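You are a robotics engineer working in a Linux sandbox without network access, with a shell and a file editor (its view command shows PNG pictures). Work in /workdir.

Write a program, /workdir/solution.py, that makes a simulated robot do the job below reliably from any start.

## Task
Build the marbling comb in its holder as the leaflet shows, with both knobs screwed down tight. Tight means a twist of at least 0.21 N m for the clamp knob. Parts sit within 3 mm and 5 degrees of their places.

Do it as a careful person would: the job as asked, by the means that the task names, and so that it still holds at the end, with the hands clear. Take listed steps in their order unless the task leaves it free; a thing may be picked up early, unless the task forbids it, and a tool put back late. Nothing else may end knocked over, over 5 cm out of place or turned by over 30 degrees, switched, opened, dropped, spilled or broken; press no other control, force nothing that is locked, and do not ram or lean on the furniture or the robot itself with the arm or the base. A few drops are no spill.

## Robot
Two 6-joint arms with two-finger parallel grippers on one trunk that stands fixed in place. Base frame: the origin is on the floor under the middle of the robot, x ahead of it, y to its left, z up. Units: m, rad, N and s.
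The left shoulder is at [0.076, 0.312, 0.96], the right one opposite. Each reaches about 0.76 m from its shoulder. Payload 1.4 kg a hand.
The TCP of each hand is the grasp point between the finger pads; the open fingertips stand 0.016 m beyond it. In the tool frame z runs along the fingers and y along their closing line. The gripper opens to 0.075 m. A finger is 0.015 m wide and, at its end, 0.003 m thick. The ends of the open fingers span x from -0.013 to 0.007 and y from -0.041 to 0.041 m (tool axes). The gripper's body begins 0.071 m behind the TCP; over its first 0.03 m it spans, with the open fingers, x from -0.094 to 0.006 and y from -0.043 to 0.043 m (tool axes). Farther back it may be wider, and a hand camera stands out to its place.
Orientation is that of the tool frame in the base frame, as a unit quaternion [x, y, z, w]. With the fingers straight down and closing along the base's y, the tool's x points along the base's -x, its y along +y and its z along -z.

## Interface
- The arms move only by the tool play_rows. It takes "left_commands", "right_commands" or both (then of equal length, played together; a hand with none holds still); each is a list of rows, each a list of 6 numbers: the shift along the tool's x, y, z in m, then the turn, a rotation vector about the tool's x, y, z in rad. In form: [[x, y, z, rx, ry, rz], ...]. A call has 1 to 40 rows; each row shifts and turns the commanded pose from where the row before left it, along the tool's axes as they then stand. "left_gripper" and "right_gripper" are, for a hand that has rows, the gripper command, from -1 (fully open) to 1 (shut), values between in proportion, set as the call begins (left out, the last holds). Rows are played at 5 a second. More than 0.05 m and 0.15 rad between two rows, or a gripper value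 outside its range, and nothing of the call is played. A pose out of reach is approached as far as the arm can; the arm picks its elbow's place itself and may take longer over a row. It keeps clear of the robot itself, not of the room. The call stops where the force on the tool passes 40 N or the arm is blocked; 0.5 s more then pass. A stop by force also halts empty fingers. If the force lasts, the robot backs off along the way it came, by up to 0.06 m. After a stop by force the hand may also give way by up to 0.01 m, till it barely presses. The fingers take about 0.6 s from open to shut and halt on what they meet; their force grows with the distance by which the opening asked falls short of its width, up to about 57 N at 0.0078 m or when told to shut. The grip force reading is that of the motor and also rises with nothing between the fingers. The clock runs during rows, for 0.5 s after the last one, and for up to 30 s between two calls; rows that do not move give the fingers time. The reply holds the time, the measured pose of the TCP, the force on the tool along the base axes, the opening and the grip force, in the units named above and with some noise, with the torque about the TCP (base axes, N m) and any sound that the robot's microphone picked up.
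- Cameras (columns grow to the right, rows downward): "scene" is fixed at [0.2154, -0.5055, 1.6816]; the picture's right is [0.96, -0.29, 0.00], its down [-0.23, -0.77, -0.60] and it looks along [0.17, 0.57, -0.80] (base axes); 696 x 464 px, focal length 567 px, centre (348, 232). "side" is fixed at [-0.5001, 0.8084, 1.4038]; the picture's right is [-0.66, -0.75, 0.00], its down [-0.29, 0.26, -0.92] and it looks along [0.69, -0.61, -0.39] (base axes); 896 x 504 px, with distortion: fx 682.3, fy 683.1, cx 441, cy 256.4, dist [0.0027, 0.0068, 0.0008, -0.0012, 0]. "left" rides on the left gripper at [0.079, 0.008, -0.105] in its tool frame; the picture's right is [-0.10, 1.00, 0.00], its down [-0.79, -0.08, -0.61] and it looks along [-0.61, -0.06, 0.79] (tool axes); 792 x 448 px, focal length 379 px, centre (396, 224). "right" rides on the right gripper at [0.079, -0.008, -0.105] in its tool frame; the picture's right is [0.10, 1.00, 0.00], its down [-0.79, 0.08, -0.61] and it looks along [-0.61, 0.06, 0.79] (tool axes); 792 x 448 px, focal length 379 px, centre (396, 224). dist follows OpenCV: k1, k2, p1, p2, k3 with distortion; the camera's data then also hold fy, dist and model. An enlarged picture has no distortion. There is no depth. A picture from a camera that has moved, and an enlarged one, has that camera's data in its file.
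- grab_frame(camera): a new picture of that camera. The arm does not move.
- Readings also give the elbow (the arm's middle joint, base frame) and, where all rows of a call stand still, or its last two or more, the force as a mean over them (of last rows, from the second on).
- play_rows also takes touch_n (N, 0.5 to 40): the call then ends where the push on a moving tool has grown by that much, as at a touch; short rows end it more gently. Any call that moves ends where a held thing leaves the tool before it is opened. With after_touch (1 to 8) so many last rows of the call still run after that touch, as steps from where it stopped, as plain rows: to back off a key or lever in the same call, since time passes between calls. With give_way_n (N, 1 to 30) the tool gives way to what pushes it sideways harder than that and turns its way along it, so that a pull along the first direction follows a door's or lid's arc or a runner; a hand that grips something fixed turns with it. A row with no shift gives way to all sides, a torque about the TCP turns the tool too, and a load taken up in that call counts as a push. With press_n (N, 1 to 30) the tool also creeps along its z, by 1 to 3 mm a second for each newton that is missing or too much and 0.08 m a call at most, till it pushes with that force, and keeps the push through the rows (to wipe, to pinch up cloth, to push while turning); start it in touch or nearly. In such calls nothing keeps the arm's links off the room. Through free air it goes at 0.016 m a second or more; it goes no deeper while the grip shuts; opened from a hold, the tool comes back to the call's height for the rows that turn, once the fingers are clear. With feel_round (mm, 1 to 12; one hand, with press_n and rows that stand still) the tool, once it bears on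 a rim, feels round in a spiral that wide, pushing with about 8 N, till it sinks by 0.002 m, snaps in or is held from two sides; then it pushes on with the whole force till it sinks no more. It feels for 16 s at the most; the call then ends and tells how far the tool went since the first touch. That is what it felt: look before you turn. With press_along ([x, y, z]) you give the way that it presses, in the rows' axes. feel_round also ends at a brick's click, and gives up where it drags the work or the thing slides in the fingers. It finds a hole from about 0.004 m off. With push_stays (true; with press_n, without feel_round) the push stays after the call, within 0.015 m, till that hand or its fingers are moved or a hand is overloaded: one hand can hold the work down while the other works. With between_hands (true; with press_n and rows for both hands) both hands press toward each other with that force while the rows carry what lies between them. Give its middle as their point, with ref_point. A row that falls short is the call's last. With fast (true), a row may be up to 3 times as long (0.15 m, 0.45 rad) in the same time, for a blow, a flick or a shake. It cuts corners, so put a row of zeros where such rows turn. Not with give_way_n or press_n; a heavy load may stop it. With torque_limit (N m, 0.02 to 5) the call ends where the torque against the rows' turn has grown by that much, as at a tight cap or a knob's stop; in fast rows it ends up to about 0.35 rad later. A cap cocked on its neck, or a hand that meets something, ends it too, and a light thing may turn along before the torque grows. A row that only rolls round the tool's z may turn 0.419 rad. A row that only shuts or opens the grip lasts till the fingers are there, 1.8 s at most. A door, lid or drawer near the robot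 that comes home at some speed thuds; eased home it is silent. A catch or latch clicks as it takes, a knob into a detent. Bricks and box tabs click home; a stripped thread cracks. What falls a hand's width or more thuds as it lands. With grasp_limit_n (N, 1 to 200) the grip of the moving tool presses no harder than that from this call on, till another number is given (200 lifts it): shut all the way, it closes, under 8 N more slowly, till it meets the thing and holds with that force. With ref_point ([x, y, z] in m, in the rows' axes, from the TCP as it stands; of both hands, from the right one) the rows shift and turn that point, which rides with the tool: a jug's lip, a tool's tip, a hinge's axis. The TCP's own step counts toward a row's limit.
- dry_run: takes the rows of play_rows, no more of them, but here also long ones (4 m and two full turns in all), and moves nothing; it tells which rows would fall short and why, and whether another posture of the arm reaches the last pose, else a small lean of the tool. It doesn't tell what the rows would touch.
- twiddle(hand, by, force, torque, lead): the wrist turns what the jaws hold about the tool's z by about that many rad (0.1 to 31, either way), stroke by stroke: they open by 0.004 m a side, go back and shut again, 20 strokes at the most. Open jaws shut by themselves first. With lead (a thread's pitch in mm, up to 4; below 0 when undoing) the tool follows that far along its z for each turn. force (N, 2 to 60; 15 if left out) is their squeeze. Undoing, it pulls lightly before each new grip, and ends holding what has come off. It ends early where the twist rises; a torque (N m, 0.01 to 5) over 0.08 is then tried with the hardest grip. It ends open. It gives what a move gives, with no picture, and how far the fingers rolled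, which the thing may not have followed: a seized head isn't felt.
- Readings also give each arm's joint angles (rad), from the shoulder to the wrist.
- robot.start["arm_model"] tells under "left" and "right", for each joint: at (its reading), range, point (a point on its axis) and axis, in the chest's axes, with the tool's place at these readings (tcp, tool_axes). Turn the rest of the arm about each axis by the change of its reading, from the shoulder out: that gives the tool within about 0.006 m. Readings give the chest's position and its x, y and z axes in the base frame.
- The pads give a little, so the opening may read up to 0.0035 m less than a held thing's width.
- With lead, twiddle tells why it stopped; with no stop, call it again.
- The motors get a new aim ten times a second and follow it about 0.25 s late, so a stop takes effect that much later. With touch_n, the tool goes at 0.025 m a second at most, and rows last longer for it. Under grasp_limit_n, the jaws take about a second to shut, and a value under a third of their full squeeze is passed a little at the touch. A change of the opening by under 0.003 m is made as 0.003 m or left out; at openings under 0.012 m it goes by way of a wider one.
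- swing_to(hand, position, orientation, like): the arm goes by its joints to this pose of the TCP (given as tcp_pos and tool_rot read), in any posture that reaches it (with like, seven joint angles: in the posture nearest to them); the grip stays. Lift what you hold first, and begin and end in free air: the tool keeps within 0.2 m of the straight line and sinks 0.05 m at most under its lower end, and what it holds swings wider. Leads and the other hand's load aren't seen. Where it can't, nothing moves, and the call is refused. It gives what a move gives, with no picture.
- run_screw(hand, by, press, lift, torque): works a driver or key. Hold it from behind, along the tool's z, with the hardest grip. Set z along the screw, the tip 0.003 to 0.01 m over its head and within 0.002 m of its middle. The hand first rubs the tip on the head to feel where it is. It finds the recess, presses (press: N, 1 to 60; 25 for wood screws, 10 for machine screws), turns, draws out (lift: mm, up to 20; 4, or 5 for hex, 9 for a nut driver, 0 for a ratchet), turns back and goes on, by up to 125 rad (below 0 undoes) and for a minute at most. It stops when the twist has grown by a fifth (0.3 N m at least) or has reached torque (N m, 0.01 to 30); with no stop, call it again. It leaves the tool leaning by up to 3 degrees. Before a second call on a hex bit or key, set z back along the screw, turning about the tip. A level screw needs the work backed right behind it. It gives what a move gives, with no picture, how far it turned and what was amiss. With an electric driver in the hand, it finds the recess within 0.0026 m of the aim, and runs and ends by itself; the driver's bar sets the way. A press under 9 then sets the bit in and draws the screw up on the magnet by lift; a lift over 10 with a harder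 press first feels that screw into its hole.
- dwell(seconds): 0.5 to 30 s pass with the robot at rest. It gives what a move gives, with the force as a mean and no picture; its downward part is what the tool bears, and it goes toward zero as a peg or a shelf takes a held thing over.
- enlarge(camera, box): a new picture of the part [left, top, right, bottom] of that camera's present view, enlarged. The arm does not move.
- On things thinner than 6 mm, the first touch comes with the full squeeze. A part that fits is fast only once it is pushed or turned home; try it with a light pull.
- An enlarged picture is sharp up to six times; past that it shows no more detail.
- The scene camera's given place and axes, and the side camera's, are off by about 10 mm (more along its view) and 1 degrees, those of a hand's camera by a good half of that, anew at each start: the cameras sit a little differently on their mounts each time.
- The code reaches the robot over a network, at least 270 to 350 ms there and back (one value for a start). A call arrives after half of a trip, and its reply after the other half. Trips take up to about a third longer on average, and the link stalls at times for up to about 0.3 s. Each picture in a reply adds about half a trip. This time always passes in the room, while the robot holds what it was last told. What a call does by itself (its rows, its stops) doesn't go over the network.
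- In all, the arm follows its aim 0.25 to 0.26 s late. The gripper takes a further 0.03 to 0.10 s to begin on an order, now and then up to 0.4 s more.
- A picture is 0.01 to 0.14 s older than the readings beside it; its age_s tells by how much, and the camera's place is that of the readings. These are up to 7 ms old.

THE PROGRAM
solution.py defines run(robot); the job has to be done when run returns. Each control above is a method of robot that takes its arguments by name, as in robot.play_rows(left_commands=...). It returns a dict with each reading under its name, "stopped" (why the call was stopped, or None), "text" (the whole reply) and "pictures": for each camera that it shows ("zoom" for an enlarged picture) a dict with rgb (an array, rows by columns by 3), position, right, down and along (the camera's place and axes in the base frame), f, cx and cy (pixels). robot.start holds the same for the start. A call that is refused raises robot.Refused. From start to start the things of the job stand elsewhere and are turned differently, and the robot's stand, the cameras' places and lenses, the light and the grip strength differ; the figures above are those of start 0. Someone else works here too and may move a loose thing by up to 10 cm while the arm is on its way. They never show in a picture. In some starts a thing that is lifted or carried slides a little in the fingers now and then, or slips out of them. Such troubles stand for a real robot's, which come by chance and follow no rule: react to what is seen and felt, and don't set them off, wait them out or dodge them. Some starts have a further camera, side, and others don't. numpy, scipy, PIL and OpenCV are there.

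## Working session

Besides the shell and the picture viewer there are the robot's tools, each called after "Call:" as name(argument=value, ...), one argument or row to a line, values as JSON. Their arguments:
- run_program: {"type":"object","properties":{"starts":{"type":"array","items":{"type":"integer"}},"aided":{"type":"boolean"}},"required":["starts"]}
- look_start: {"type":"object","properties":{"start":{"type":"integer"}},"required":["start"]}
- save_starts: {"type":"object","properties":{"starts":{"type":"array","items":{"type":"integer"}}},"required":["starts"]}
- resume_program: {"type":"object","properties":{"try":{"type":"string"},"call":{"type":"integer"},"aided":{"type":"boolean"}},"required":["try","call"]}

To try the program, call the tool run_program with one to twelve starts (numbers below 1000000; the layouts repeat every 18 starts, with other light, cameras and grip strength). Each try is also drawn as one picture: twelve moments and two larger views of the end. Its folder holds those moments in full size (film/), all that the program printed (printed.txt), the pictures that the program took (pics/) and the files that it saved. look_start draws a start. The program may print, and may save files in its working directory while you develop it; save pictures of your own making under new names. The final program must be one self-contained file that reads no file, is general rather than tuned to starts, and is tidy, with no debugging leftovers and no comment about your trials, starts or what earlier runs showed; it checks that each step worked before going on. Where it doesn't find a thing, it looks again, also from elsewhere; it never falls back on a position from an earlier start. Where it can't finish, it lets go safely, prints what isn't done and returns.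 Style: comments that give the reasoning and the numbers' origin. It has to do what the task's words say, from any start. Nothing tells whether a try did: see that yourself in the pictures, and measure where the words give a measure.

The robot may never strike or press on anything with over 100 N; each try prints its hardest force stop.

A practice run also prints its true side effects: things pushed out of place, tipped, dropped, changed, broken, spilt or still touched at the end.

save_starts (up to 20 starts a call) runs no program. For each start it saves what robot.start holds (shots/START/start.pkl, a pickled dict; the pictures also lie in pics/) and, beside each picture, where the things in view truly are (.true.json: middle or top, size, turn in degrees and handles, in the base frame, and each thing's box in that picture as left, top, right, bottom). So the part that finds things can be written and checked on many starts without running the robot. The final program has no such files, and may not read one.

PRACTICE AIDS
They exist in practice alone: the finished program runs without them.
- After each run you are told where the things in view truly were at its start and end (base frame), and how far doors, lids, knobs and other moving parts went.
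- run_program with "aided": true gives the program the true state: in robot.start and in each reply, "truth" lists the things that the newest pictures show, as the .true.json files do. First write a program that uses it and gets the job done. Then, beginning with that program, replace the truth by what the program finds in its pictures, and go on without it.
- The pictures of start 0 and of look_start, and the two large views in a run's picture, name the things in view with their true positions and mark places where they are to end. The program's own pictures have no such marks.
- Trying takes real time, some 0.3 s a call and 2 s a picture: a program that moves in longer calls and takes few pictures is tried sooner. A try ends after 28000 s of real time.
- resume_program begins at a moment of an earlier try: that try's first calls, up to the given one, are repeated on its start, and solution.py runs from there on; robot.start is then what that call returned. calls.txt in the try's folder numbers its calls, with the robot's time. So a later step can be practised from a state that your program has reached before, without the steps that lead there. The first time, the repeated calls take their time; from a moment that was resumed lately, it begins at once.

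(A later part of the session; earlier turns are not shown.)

View /workdir/runs/024_start101/film.png

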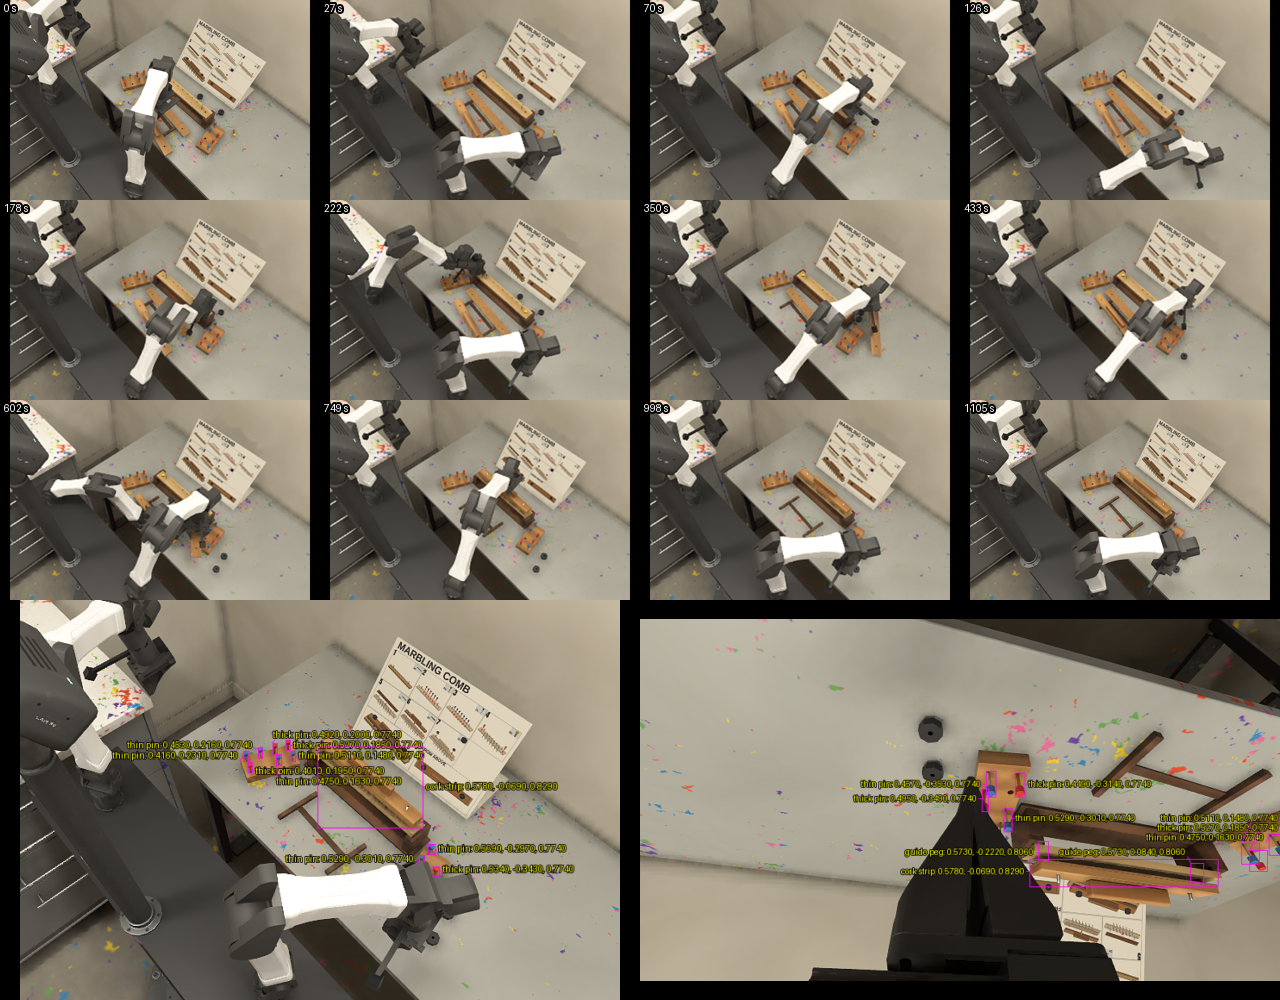

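```bash
cd /workdir; ls; wc -l src/*; ls runs | tail -20
```

```text
build.py
dev
pics
runs
shots
solution.py
solution_023.py
src
src_021
src_023
src_024
start0
v
    42 src/05_dev.py
   306 src/10_geometry.py
   269 src/20_vision.py
   107 src/25_parts.py
   359 src/30_arm.py
   356 src/40_bench.py
   400 src/50_handling.py
   192 src/55_raking.py
   492 src/60_building.py
     9 src/90_run.py
  2532 total
023_start78
023_start80
023_start81
023_start83
023_start85
023_start86
023_start88
023_start89
024_start100
024_start101
024_start102
024_start104
024_start105
024_start106
024_start122
024_start140
024_start91
024_start93
024_start97
024_start98
```

```bash
cd /workdir; cat src/60_building.py
```

```text
# ---------------------------------------------------------------- fitting the parts

RELEASE = 11 * MM  # a pin or peg is let go this far above its seat, where the fingers are well clear of the bar
CORK_TOP = HEAD + CORK_THICKNESS
CLAMP_TOP = CORK_TOP + CLAMP_THICKNESS
# Each part's place in the pin bar's frame, in the leaflet's order, each row from right to left.
PLACES = ([(shape, (x, y, HEAD / 2)) for shape, holes in ((THICK, THICK_HOLES), (THIN, THIN_HOLES), (PEG, PEG_HOLES)) for x, y, _ in holes]
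          + [(CORK, (0, 0, CORK_TOP)), (CLAMP, (0, 0, CLAMP_TOP))] + [(KNOB, (0, s * STUD_Y, CLAMP_TOP + 12)) for s in (-1, 1)])
HOME = 2.2 * MM  # a part may stand this high over its place: the 3 mm allowed, less the error of measuring it
FLAT = np.pi / 4  # from one flat of a knob to the next
SNUG, TIGHT = 0.12, 0.35  # N m beyond the joints' friction; the 0.21 asked for, with room for readings that scatter by 0.05
KNOB_OPENING = 42 * MM  # wide enough to swing round a knob's corners
LIGHT_GRIP, FIRM_GRIP = 10, 35  # N
# Level shifts to and fro, in turn along x and y. Unlike a circle, they draw a hole's middle over what is in it.
WIGGLE = np.vstack([np.outer(np.sin(np.arange(1, 9) * np.pi / 4), np.eye(3)[axis]) for axis in (0, 1, 0)])


def tops(shape):
    """The points of a part by which it is judged to be home, and pressed there."""
    return grid([0], (-110, 110), [0]) * MM if shape in THICKNESS else HEAD / 2 * MM * UP[None]


class Builder(Fetcher):
    """Fits the parts. The soft joints make each small move half a millimetre wrong, so all fits end by touch.

    A place is a thing at the pose where it belongs; it is in `fitted` once the part is there.
    """

    def fetch_for(self, place, goals, lift):
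        """Gets the small part that is due, from the right, into a hand. Returns the arm and the best of the goal poses."""
        parts = sorted((thing for thing in self.loose if thing.shape is place.shape), key=lambda thing: thing.pose.p[1])
        onward = self.fitting(self.find(place.shape), goals, lift)
        parts = [part for part in parts if part.pose.p[1] < parts[0].pose.p[1] + 0.15]
        arm = self.fetch(max(parts, key=lambda part: (self.plan(part, onward, 0) or [0])[0]), onward)
        score, tools = self.rate(arm, arm.load.pose[None], goals, 1.0, np.array([arm.width + PLAY - 2 * MM]), lift)
        if score[0] == 0:
            raise Trouble(f"a {place.shape.name} sits badly in the fingers")
        return arm, tools[0] @ arm.load.pose

    def sight_bar(self, views, bar, point, others):
        """The pin bar's pose as the views show it round a point, or else `bar`.

        Much of the bar gets hidden, so it is first found together with its holder and all that is fitted, and each
        time from where the holder is known to be. Strips have 0.7 mm of play on the studs: the last fit is without them.
        """
        holder, heads, layers = self.holder.pose, [], []
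        for thing in self.fitted:
            at = holder.inv @ thing.pose.p
            if thing.shape in THICKNESS:
                layers += [Prism(s.corners, s.foot + at[2], s.top + at[2]) for s in thing.shape.solids if isinstance(s, Prism)]
            elif thing.shape is not KNOB:
                heads.append(Rod(thing.shape.head / MM, (0, HEAD - 0.8), at[:2] / MM, step=1.5))
        whole = Thing(Shape("comb", HOLDER.solids + heads + layers), holder)
        fit = locate(views, whole, [1.5 * MM] * 3 + [0.2 * DEG] * 3, others, point, by_colour=False, tries=5)
        strips = [thing.at(fit.pose @ holder.inv @ thing.pose) for thing in self.fitted if thing.shape in THICKNESS]
        last = track(views, Thing(Shape("comb", BAR.solids + heads), fit.pose), [0.5 * MM] * 3 + [0.2 * DEG] * 3, (3, 2), others + strips, point)
        note("bar", round(fit.share, 2), fit.count, ((fit.pose @ (holder.inv @ point) - point) / MM).round(1), (fit.pose.minus(holder)[3:] / DEG).round(1), round(last.share, 2), last.count, ((last.pose @ (fit.pose.inv @ point) - point) / MM).round(1))  # DEV
        for view in views:  # DEV
            keep(view, *others, Thing(BAR, last.pose))  # DEV
        return last.pose if last.share > 0.75 and last.count >= 20 else fit.pose if fit.share > 0.65 and fit.count >= 30 else bar

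    def sight_part(self, arm, bar, spread):
        """Measures the held pin, peg or knob and the bar under it in one picture. Returns the bar's pose."""
        arm.check_load()
        tip = arm.load.shape.tip
        view = arm.look(arm.held().pose @ (0.6 * tip), 0.15)
        held = arm.held()
        for doubt in (spread, 2.5, 5):  # it may have slid in the fingers
            fit = locate([view], held, doubt * in_own_axes(held.pose, [1.3, 0.8, 1.3, 0.8, 2.5, 0]), [Thing(BAR, bar + -2.5 * MM * UP)], by_colour=False)
            note("in hand", round(fit.share, 2), fit.count, (turn_vector((held.pose.inv @ fit.pose).R) / DEG).round(1), "tip", ((held.pose.inv @ fit.pose @ tip - tip) / MM).round(1))  # DEV
            if fit.share > 0.76:
                arm.load.pose, held.pose = arm.pose.inv @ fit.pose, fit.pose
                return self.sight_bar([view], bar, held.pose @ tip, [held])
        keep(view, held.at(fit.pose))  # DEV
        raise Trouble(f"a {held.shape.name} is not in the hand as it should be")

    def watch(self, helper, shun=None):
        """Brings a hand to where its camera sees both studs, the bar round them and a strip above."""
        shown = np.array([(-4, 0, -8), (-4, 0, -18), (-27, 0, -45), (0, 0, 30), (-22, 40, 30), (22, -40, 30)])
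        points = self.holder.pose @ (STUD_TOPS[:, None] + shown * MM).reshape(-1, 3)
        self.at_work.add(helper)
        self.go(helper, self.viewpoint(helper, points, 0.0, shun=shun), 0.0, hold=2)

    def fit_strip(self, views, held, body, spread):
        """The best fit of a held strip. With only one of its ends found, three quarters of the outline still fit."""
        fits = []
        for doubt in (spread, 3, 5, 3):
            guess = held.at(max(fits, key=lambda fit: fit.count).pose) if len(fits) == 3 else held
            fits.append(locate(views, guess, doubt * in_own_axes(held.pose, [1.5, 1.5, 0.7, 0.4, 0.7, 0.7]), body, by_colour=False, tries=6))
            note("in hand", round(fits[-1].share, 2), fits[-1].count, ((held.pose.inv @ fits[-1].pose).minus(Pose()) / UNITS).round(1))  # DEV
            if fits[-1].share > 0.88:
                break
        for view in views:  # DEV
            keep(view, held.at(max(fits, key=lambda fit: fit.share).pose))  # DEV
        return max(fits, key=lambda fit: fit.share)

    def sight_strip(self, arm, bar, spread):
        """Measures the held strip with the other hand's camera, and the bar too while it shows. Returns the bar's pose."""
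        helper = self.other(arm)
        for attempt in range(3):
            arm.check_load()
            if attempt:
                self.watch(helper, shun=helper.pose @ helper.mount.p)
            views = [helper.look(stud - 0.008 * UP, 0.18) for stud in self.holder.pose @ STUD_TOPS]
            fit = self.fit_strip(views, arm.held(), arm.body(), spread)
            if fit.share > 0.72:
                arm.load.pose = arm.pose.inv @ fit.pose
                high = (bar.inv @ fit.pose.p)[2] - THICKNESS[arm.load.shape] > (STUD_HEIGHT + 6) * MM
                return self.sight_bar(views, bar, bar.p, [arm.held()] + arm.body()) if high else bar
        raise Trouble(f"a {arm.load.shape.name} is not in the hand as it should be")

    def sight_seat(self, place, views, bar):
        """The pose of a part that is in its place or up to 20 mm over it, or None if the views do not show it there.

        It is measured against the bar in the same views, as the joints' play shifts both by up to 4 mm.
        """
        shape, back = place.shape, self.holder.pose.inv
        shift = self.sight_bar(views, bar, place.pose.p, [place.at(bar @ back @ place.pose)]) @ back
        others = [thing.at(shift @ thing.pose) for thing in [self.holder] + self.fitted if thing is not place]
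        seat = shift @ place.pose
        spins, spread = ((0, FLAT / 2), [0.7, 0.7, 2, 1, 1, 6]) if shape is KNOB else ((0,), [0.7, 0.7, 2, 1.5, 1, 0.3])
        guesses = [seat @ level(rise * MM * UP, spin) for rise in (0, 5, 10, 15) for spin in spins]
        fit = best_of(views, place, guesses, spread, others, by_colour=False)
        colour = shape in (THICK, THIN, PEG) and colour_match(views[0], seat, shape.patches[:1])
        note("seated", shape.name, round(fit.share, 2), fit.count, round(colour, 2), (fit.pose.minus(seat) / UNITS).round(1))  # DEV
        for view in views:  # DEV
            keep(view, place.at(fit.pose))  # DEV
        off = fit.pose.p - seat.p
        if fit.share > 0.7 and off[2] > -4 * MM and norm(off[:2]) < 4 * MM:  # else it has fitted the part below
            return shift.inv @ fit.pose
        return place.pose if colour > 0.4 else None

    def confirm(self, place, views, bar):
        """Checks that a part which has been let go is down in its place."""
        seen = self.sight_seat(place, views, bar)
        if seen is None or (seen @ tops(place.shape) - place.pose @ tops(place.shape))[:, 2].max() > HOME:
            raise Trouble(f"a {place.shape.name} does not seem to sit in its place")

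    # ------------------------------------------------------------ pins and pegs

    def insert(self, place):
        """Sets a pin or peg into its hole in the bar."""
        if place in self.fitted:
            return
        bar, length = self.holder.pose, norm(place.shape.tip) - HEAD / 2 * MM
        hole = bar.inv @ place.pose.p * [1, 1, 0]
        arm, goal = self.fetch_for(place, level(place.pose.p + RELEASE * UP, HEADINGS), length - 5 * MM)
        pin = arm.load

        def tool(height):  # with the tip that far over the hole
            return bar @ level(hole + height * UP - pin.shape.tip, goal.yaw - bar.yaw) @ pin.pose.inv

        def tip():
            return bar.inv @ arm.held().pose @ pin.shape.tip - hole

        self.go(arm, tool(8 * MM), hold=2)
        for _ in range(5):
            bar = self.sight_part(arm, bar, 1)
            for _ in range(3):
                arm.settle(tool(2.5 * MM), pin.pose @ pin.shape.tip, (0.5 * MM, 1.5 * MM), 5)
                bar = self.sight_part(arm, bar, 0.7)
                note("off", (tip() / MM).round(1))  # DEV
                if norm(tip()[:2]) < 0.7 * MM:
                    break
            arm.line(arm.aim_for(tool(-8 * MM)), pace=0.07, hold=1)
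            note("in", (tip() / MM).round(1))  # DEV
            if -4.5 * MM < tip()[2] < -2.5 * MM:  # the point rubs on the rim
                arm.line(arm.aim + -4 * MM * UP, pace=0.07, hold=1)
            for _ in range(3):
                if tip()[2] < -4.5 * MM:
                    break
                # The tip stands on the bar, which tells its range from the camera. Draw it across the hole.
                bar = self.sight_part(arm, bar, 1)
                sight = bar.inv @ (arm.pose @ arm.mount.p) - hole - tip()
                miss = tip() - sight * np.clip(tip()[2] / sight[2], -0.02, 0.02)
                arm.line(arm.aim + bar.R @ (-(miss + 1.5 * MM * unit(miss)) * [1, 1, 0]), pace=0.02, hold=2)
                note("drawn", (miss / MM).round(1), (tip() / MM).round(1))  # DEV
            if tip()[2] < -4.5 * MM:
                bar = self.sight_part(arm, bar, 1)  # the pin may as well have tipped in the fingers
                note("seen", (tip() / MM).round(1))  # DEV
                if tip()[2] < -3 * MM and norm(tip()[:2]) < 3 * MM:
                    break
            arm.line(arm.command(tool(7 * MM)), pace=0.2, hold=2)
        else:
            raise Trouble(f"a {pin.shape.name} does not enter its hole")
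        arm.line(arm.aim_for(tool(RELEASE - length)), pace=0.15, hold=1, touch_n=15)
        note("down", (tip() / MM).round(1))  # DEV
        self.let_go(arm, 0.025)
        self.confirm(place, [arm.look(place.pose.p, 0.13)], bar)
        self.fitted.append(place)

    # ------------------------------------------------------------ strips

    def lower_over(self, arm, studs, over, depth, sight):
        """Lowers the held part over studs till they are `depth` deep in it.

        `over` is its pose in the bar's frame with the underside level with their tops; `sight` measures it and the bar.
        Returns the bar's pose as last seen.
        """
        part, bar, holes = arm.load, self.holder.pose, over.inv @ studs
        turns = np.arange(1, 40) * np.pi / 4
        spiral = 3.3 * MM * np.sin(turns / 10)[:, None] * about(2, turns)[..., 0]  # out and back in, five times round

        def tool(height):
            return bar @ (over + height * UP) @ part.pose.inv

        def offsets():
            return bar.inv @ arm.held().pose @ holes - studs

        for _ in range(5):
            bar = sight(arm, bar, 1.5)
            for _ in range(3):
                arm.settle(tool(3 * MM), part.pose @ holes.mean(0), (0.5 * MM, 1.5 * MM), 4)
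                bar = sight(arm, bar, 0.7)
                note("off", (offsets() / MM).round(1).tolist())  # DEV
                if norm(offsets()[:, :2]).max() < 0.8 * MM:
                    break
            arm.line(arm.aim_for(tool(-9 * MM)), pace=0.07, hold=1)
            for rub in range(3):
                if rub:
                    miss = (offsets().mean(0) * [1, 1, 0]).clip(-2 * MM, 2 * MM)
                    arm.play(arm.aim + (spiral - bar.R @ miss), hold=1)
                bar = sight(arm, bar, 1)
                note("on", rub, (offsets() / MM).round(1).tolist(), arm.force)  # DEV
                if offsets()[:, 2].max() < -depth and norm(offsets()[:, :2]).max() < 3 * MM:
                    return bar
            arm.line(arm.command(tool(14 * MM)), pace=0.2, hold=2)
        raise Trouble(f"a {part.shape.name} does not go over its stud")

    def fetch_strip(self, strip, goal):
        """Gets a strip into a hand that can bring it to the goal. Returns the arm.

        No arm reaches the holder with a hand that points down, as it must to take a strip off the rack.
        So the other hand takes it over, by its faces.
        """
        edges, faces = GRIPS[strip.shape], FACE_GRIPS[strip.shape]
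        scores = {}
        for giver in self.arms.values():  # the taker's camera must point away from the giver, not to block its view
            fit = faces.fit * (SIDE[giver.side] * faces.poses.R[:, 1, 2] < 0)
            scores[giver] = self.rate(self.other(giver), faces.poses, goal[None], fit[:, None], faces.width + PLAY, 0.015, [strip])[0]

        def pairs(giver, holds):
            return scores[giver] * (SIDE[giver.side] * (holds.inv.p[..., 1, None] - faces.poses.inv.p[:, 1]) > HANDS_APART)

        onward = np.array([pairs(arm, edges.poses).max(1) * edges.firm for arm in scores])
        if strip.shape is CORK and (self.plan(strip, onward, 0) or [0])[0] < 0.15:  # the clamp bar lies too close to it
            self.put_away(self.fetch(self.find(CLAMP), self.movable(self.find(CLAMP))))
        giver = self.fetch(strip, onward)
        return self.hand_over(giver, faces, pairs(giver, giver.load.pose))

    def lay(self, place):
        """Lays a strip over the studs, while the other hand's camera watches."""
        if place in self.fitted:
            return
        bar, over = self.holder.pose, Pose((STUD_HEIGHT * MM + THICKNESS[place.shape]) * UP)
        arm = self.fetch_strip(self.find(place.shape), bar @ over + -7 * MM * UP)
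        self.go(arm, bar @ over @ arm.load.pose.inv + 15 * MM * UP, pace=0.6, hold=2)
        self.watch(self.other(arm))
        bar = self.lower_over(arm, STUD_TOPS, over, 3 * MM, self.sight_strip)
        self.park(self.other(arm))
        # A stud widens 11 mm down, and a strip that is off its middle gets caught there.
        depth = (bar @ over.p - arm.held().pose.p)[2]
        arm.line(arm.command(arm.pose + (depth - 17 * MM) * UP), pace=0.07)
        arm.play(arm.aim + 3 * MM * WIGGLE, hold=1)
        note("deep", ((bar.inv @ arm.held().pose @ (over.inv @ STUD_TOPS) - STUD_TOPS) / MM).round(1).tolist(), arm.force)  # DEV
        # The strip rides down on the lower finger, and the arm springs up by some 4 mm when rid of the clamp bar.
        arm.play([], arm.width + (16 if place.shape is CLAMP else 10) * MM, hold=4)
        arm.load, clear = None, arm.aim @ Pose(-0.055 * UP)
        for _ in range(3):
            if not arm.line(clear, pace=0.3, hold=1):
                break
        self.review(place)
        if place not in self.fitted:
            raise Trouble(f"a {place.shape.name} is not seen on the studs")

    # ------------------------------------------------------------ knobs

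    def bring_knobs_near(self):
        """Sets far knobs down within easy reach, while the clamp bar is still there to rake them."""
        for knob in [thing for thing in self.loose if thing.shape is KNOB]:
            onward = self.movable(knob)
            if norm((knob.pose.p - self.nearest(knob).base)[:2]) > 0.56 or (self.plan(knob, onward, 0) or [0])[0] < 0.5:
                self.put_away(self.fetch(knob, onward))

    def screw_on(self, place):
        """Sets a knob on its stud, over which it drops by 6 mm before its thread bites, and screws it down."""
        stud = STUD_TOPS[norm(self.holder.pose @ STUD_TOPS - place.pose.p).argmin()]
        if place not in self.fitted:
            arm, goal = self.fetch_for(place, level(self.holder.pose @ (stud - KNOB.tip - 5 * MM * UP), HEADINGS), 0.015)
            self.go(arm, (goal + 13 * MM * UP) @ arm.load.pose.inv, hold=2)
            self.lower_over(arm, stud[None], self.holder.pose.inv @ goal + 5 * MM * UP, 4 * MM, self.sight_part)
            self.let_go(arm)
            self.fitted.append(place)
            checkpoint(self, f"on{int(stud[1] > 0)}")  # DEV
        self.tighten(place)

    def turning_room(self, place):
        """The arm and grip with which a hand swings farthest round a knob on its stud, and its least and greatest heading."""
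        options = []
        for arm, tilt in itertools.product(self.arms.values(), np.arange(35, 81, 5) * DEG):
            grip = Pose(7 * MM * UP, hand_turn(0, tilt).T) @ Pose(-3 * MM * UP)  # a little high, for the fingers to clear the clamp bar
            headings = bearing(place.pose.p - arm.base) + np.arange(-100, 101, 5) * DEG
            tools = level(place.pose.p, headings) @ grip.inv
            free = np.minimum(arm.leeway(tools + -2 * MM * UP), arm.leeway(tools + 18 * MM * UP)) > 0.07
            free[free] = self.clearance(arm, tools[free], KNOB_OPENING, [place]) > 2 * MM
            for run in np.split(np.arange(len(free)), np.flatnonzero(np.diff(free)) + 1):
                first, last = headings[run[[0, -1]]]
                if free[run[0]] and last - first > FLAT:
                    flats = int((last - first - 0.01) / FLAT)
                    spare = (last - first - flats * FLAT) / 2
                    worth = flats + min(spare, 0.1) - 0.3 * abs(tilt - 45 * DEG)
                    options.append((worth, arm, grip, first + 0.7 * spare, last - 0.7 * spare))
        if not options:
            raise Trouble("no hand can turn a knob")
        return max(options, key=lambda option: option[0])[1:]

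    def sight_knob(self, arm, place):
        """A knob's pose on its stud, as high and as turned as a hand's camera shows it."""
        view = arm.look(place.pose.p, 0.15)
        guesses = [place.pose @ level(rise * MM * UP, spin) for rise in (1, 5) for spin in (0, FLAT / 2)]
        fit = best_of([view], place, guesses, [1.5, 1.5, 1.5, 1, 1, 6], self.things([place]), by_colour=False)
        note("knob", round(fit.share, 2), fit.count, ((fit.pose.p - place.pose.p) / MM).round(1), round(wrap(fit.pose.yaw, FLAT) / DEG, 1))  # DEV
        keep(view, place.at(fit.pose))  # DEV
        if fit.share < 0.7:
            raise Trouble("a knob is not seen on its stud")
        return level(np.r_[place.pose.p[:2], fit.pose.p[2]], fit.pose.yaw)

    def tighten(self, place):
        """Screws a knob down. The hand is tilted, so it can't roll: it swings round the stud, stroke by stroke."""
        arm, grip, least, most = self.turning_room(place)
        note("ROOM", arm.side, round(np.arccos(-grip.R[2, 2]) / DEG), round(least / DEG), round(most / DEG))  # DEV

        def tool(heading):
            return level(knob.p, heading) @ grip.inv

        def arc(first, last, drop=0.0):
            return [arm.command(tool(heading) + -drop * UP) for heading in np.linspace(first, last, int(abs(last - first) / 0.13) + 2)]

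        def heading():
            return (arm.pose @ grip).yaw

        def swing_back():
            first = most - (most - knob.yaw) % FLAT
            arm.play([arm.aim] * 3 + arc(heading(), first), KNOB_OPENING, hold=2)
            return first

        def twist():  # in small steps, not to strip the thread; the middle one of the last three readings counts
            aim, readings = heading(), [SNUG] * 3
            arm.play([], 0.0, hold=3, grasp_limit_n=FIRM_GRIP)
            while aim > least and np.median(readings[-3:]) < TIGHT:
                aim -= 2.5 * DEG
                arm.play([arm.command(tool(aim))], hold=2)
                readings.append(arm.torque[2] - np.clip(np.median(idle), 0, 0.1))
                note("twist", round((first - heading()) / DEG, 1), round((heading() - aim) / DEG, 1), round(arm.opening / MM, 1), arm.force, arm.torque, round(readings[-1], 2))  # DEV
            return np.median(readings[-3:])

        knob, idle, reached = place.pose + 18 * MM * UP, [0.05], [0.0]  # the torques after free strokes, and after hard ones
        self.go(arm, tool((least + most) / 2), KNOB_OPENING, hold=2)
        knob = self.sight_knob(arm, place)
        for stroke in range(60):
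            first, snug = swing_back(), reached[-1] >= SNUG
            arm.find_aim()
            if snug or stroke % 6 == 5:  # it sinks by a millimetre a turn, and once snug it can slip in the fingers
                knob = self.sight_knob(arm, place)
                first = swing_back()
            arm.settle(tool(first), grip.p, (1.5 * MM, 2 * MM), 2)
            self.grasp(arm, KNOB, 0.031, LIGHT_GRIP)
            if not snug:
                stopped = arm.play(arc(first, least, 1.5 * MM), hold=2, torque_limit=SNUG)
                snug = stopped or heading() > least + 4 * DEG or arm.torque[2] > np.median(idle) + SNUG or arm.opening > arm.width + MM
                note("stroke", stroke, round((first - heading()) / DEG, 1), round((heading() - least) / DEG, 1), round(arm.opening / MM, 1), arm.force, arm.torque, snug)  # DEV
                idle += [] if stopped else [arm.torque[2]]
            if snug:
                checkpoint(self, f"snug{int(knob.p[1] > self.holder.pose.p[1])}")  # DEV
                reached.append(twist())
                if min(reached[-2:]) >= TIGHT:  # in two grips running, as a knob can also catch for a moment
                    break
            knob = level(knob.p, heading())
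        else:
            raise Trouble("a knob does not come tight")
        arm.play([arm.command(tool(heading()))], hold=2)
        arm.play([], KNOB_OPENING, hold=3)
        arm.rise(0.03, hold=2)
        self.confirm(place, [arm.look(place.pose.p, 0.15)], self.holder.pose)

    # ------------------------------------------------------------ when a step has not worked

    def press(self, point, depth):
        """Works a point down with the tips of the closed fingers."""
        arm = min(self.arms.values(), key=lambda arm: norm(point - arm.base))
        heading, tilt = grid(np.arange(-40, 41, 20), np.arange(20, 71, 10)).T * DEG
        tools = Pose(point + 4 * MM * UP, hand_turn(bearing(point - arm.base) + heading, tilt)) @ Pose(np.array([-6, 0, -15]) * MM)
        score = self.reach(arm, tools, 0.03) * self.room(arm, tools, np.zeros(len(tilt)), 0.03) * (1 - 0.2 * tilt)
        tool = tools[score.argmax()]
        self.go(arm, tool + HOVER, 0.0, hold=1)
        self.descend(arm, tool)
        arm.shift(-0.012 * UP, pace=0.2)  # 8 mm beyond the touch makes about 4 N
        arm.play(arm.aim + 7 * MM * WIGGLE, hold=1)
        note("wiggled", ((arm.pose.p - tool.p) / MM).round(1), arm.force)  # DEV
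        arm.line(arm.command(tool + -(depth + 0.012) * UP), pace=0.2, hold=1, touch_n=8)
        arm.line(arm.command(tool + HOVER), pace=0.4)

    def review(self, place):
        """Looks whether a part has got to its place after all, and presses it home if it stands high."""
        self.fitted, points = [thing for thing in self.fitted if thing is not place], tops(place.shape)
        for _ in range(5):
            seen = self.sight_seat(place, [self.view_of(self.nearest(place), place)], self.holder.pose)
            if seen is None:
                return
            heights = (seen @ points - place.pose @ points)[:, 2]
            if place.shape is KNOB or heights.max() < HOME:
                self.fitted.append(place)
                return
            self.press((seen @ points)[heights.argmax()], heights.max())
        raise Trouble(f"a {place.shape.name} does not go home")

    def empty_hands(self):
        """Draws the hands up from where they are and sets down what they hold."""
        for arm in sorted(self.at_work, key=lambda arm: arm.load is not None):
            with contextlib.suppress(Trouble):
                arm.check_load()
            if not arm.load and arm.reply[arm.side + "_grip_force"] > 3:
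                arm.play([], arm.opening + PLAY, hold=3)
            arm.rise(0.055, pace=0.3, hold=1)
            if arm.load:
                self.put_away(arm)
            elif len(self.at_work) > 1:
                self.park(arm)

    def recover(self, place=None):
        """Empties the hands and finds anew where everything is."""
        spots = [(arm, arm.pose.p * [1, 1, 0] + self.table * UP) for arm in self.at_work]
        self.empty_hands()
        if place:
            self.review(place)
        if self.leaflet and place not in self.fitted:
            views = [view for arm, spot_ in spots for view in self.sweep(arm, 2, spot_)]
            for arm in sorted(self.arms.values(), key=lambda arm: arm not in self.at_work):
                views += self.sweep(arm, 4)
            self.find_things(views)

    def persist(self, step, *place):
        """Does a step, and after a trouble looks round and does it again. Returns whether it has worked."""
        for attempt in range(6):
            try:
                if attempt:
                    self.recover(*place)
                step(*place)
                return True
            except (Trouble, ValueError) as trouble:  # the latter from a fit or a plan that has nothing to go by
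                note("TROUBLE", trouble, "/".join(f"{f.name}:{f.lineno}" for f in __import__("traceback").extract_tb(trouble.__traceback__)))  # DEV
                print(f"Trouble: {trouble}.")
        return False

    # ------------------------------------------------------------ the job

    def get_ready(self):
        if not self.leaflet:
            self.find_things(self.survey())

    def build(self):
        """Builds the comb. Returns the names of the parts that are not fitted."""
        ready = self.persist(self.get_ready)
        checkpoint(self, "survey")  # DEV
        for done, (shape, at) in enumerate(PLACES):
            if done < FIRST[0]: continue  # DEV
            note("STEP", done, shape.name, max(arm.reply["clock"] for arm in self.arms.values()), round(_time.process_time()))  # DEV
            step = self.screw_on if shape is KNOB else self.lay if shape in THICKNESS else self.insert
            if ready and shape is CORK:
                self.persist(self.bring_knobs_near)
                checkpoint(self, "near")  # DEV
            if not (ready and self.persist(step, Thing(shape, self.holder.pose @ Pose(np.array(at) * MM)))):
                note("GIVEN UP", done); print("GIVEN UP", done); self.persist(self.recover)  # DEV
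                if shape not in THICKNESS: continue  # DEV
                return [shape.name for shape, _ in PLACES[done:]]
            checkpoint(self, f"done{done}")  # DEV
        return []

    def withdraw(self):
        """Leaves both hands empty and clear of the work."""
        for _ in range(3):
            with contextlib.suppress(Trouble, ValueError):
                self.empty_hands()
                for arm in list(self.at_work):
                    self.park(arm)
                return
        for arm in self.at_work:
            if arm.load:  # with no place found for it, it is lowered till it rests
                arm.rise(self.table - arm.pose.p[2], touch_n=6)
                self.let_go(arm, 0.06)
```

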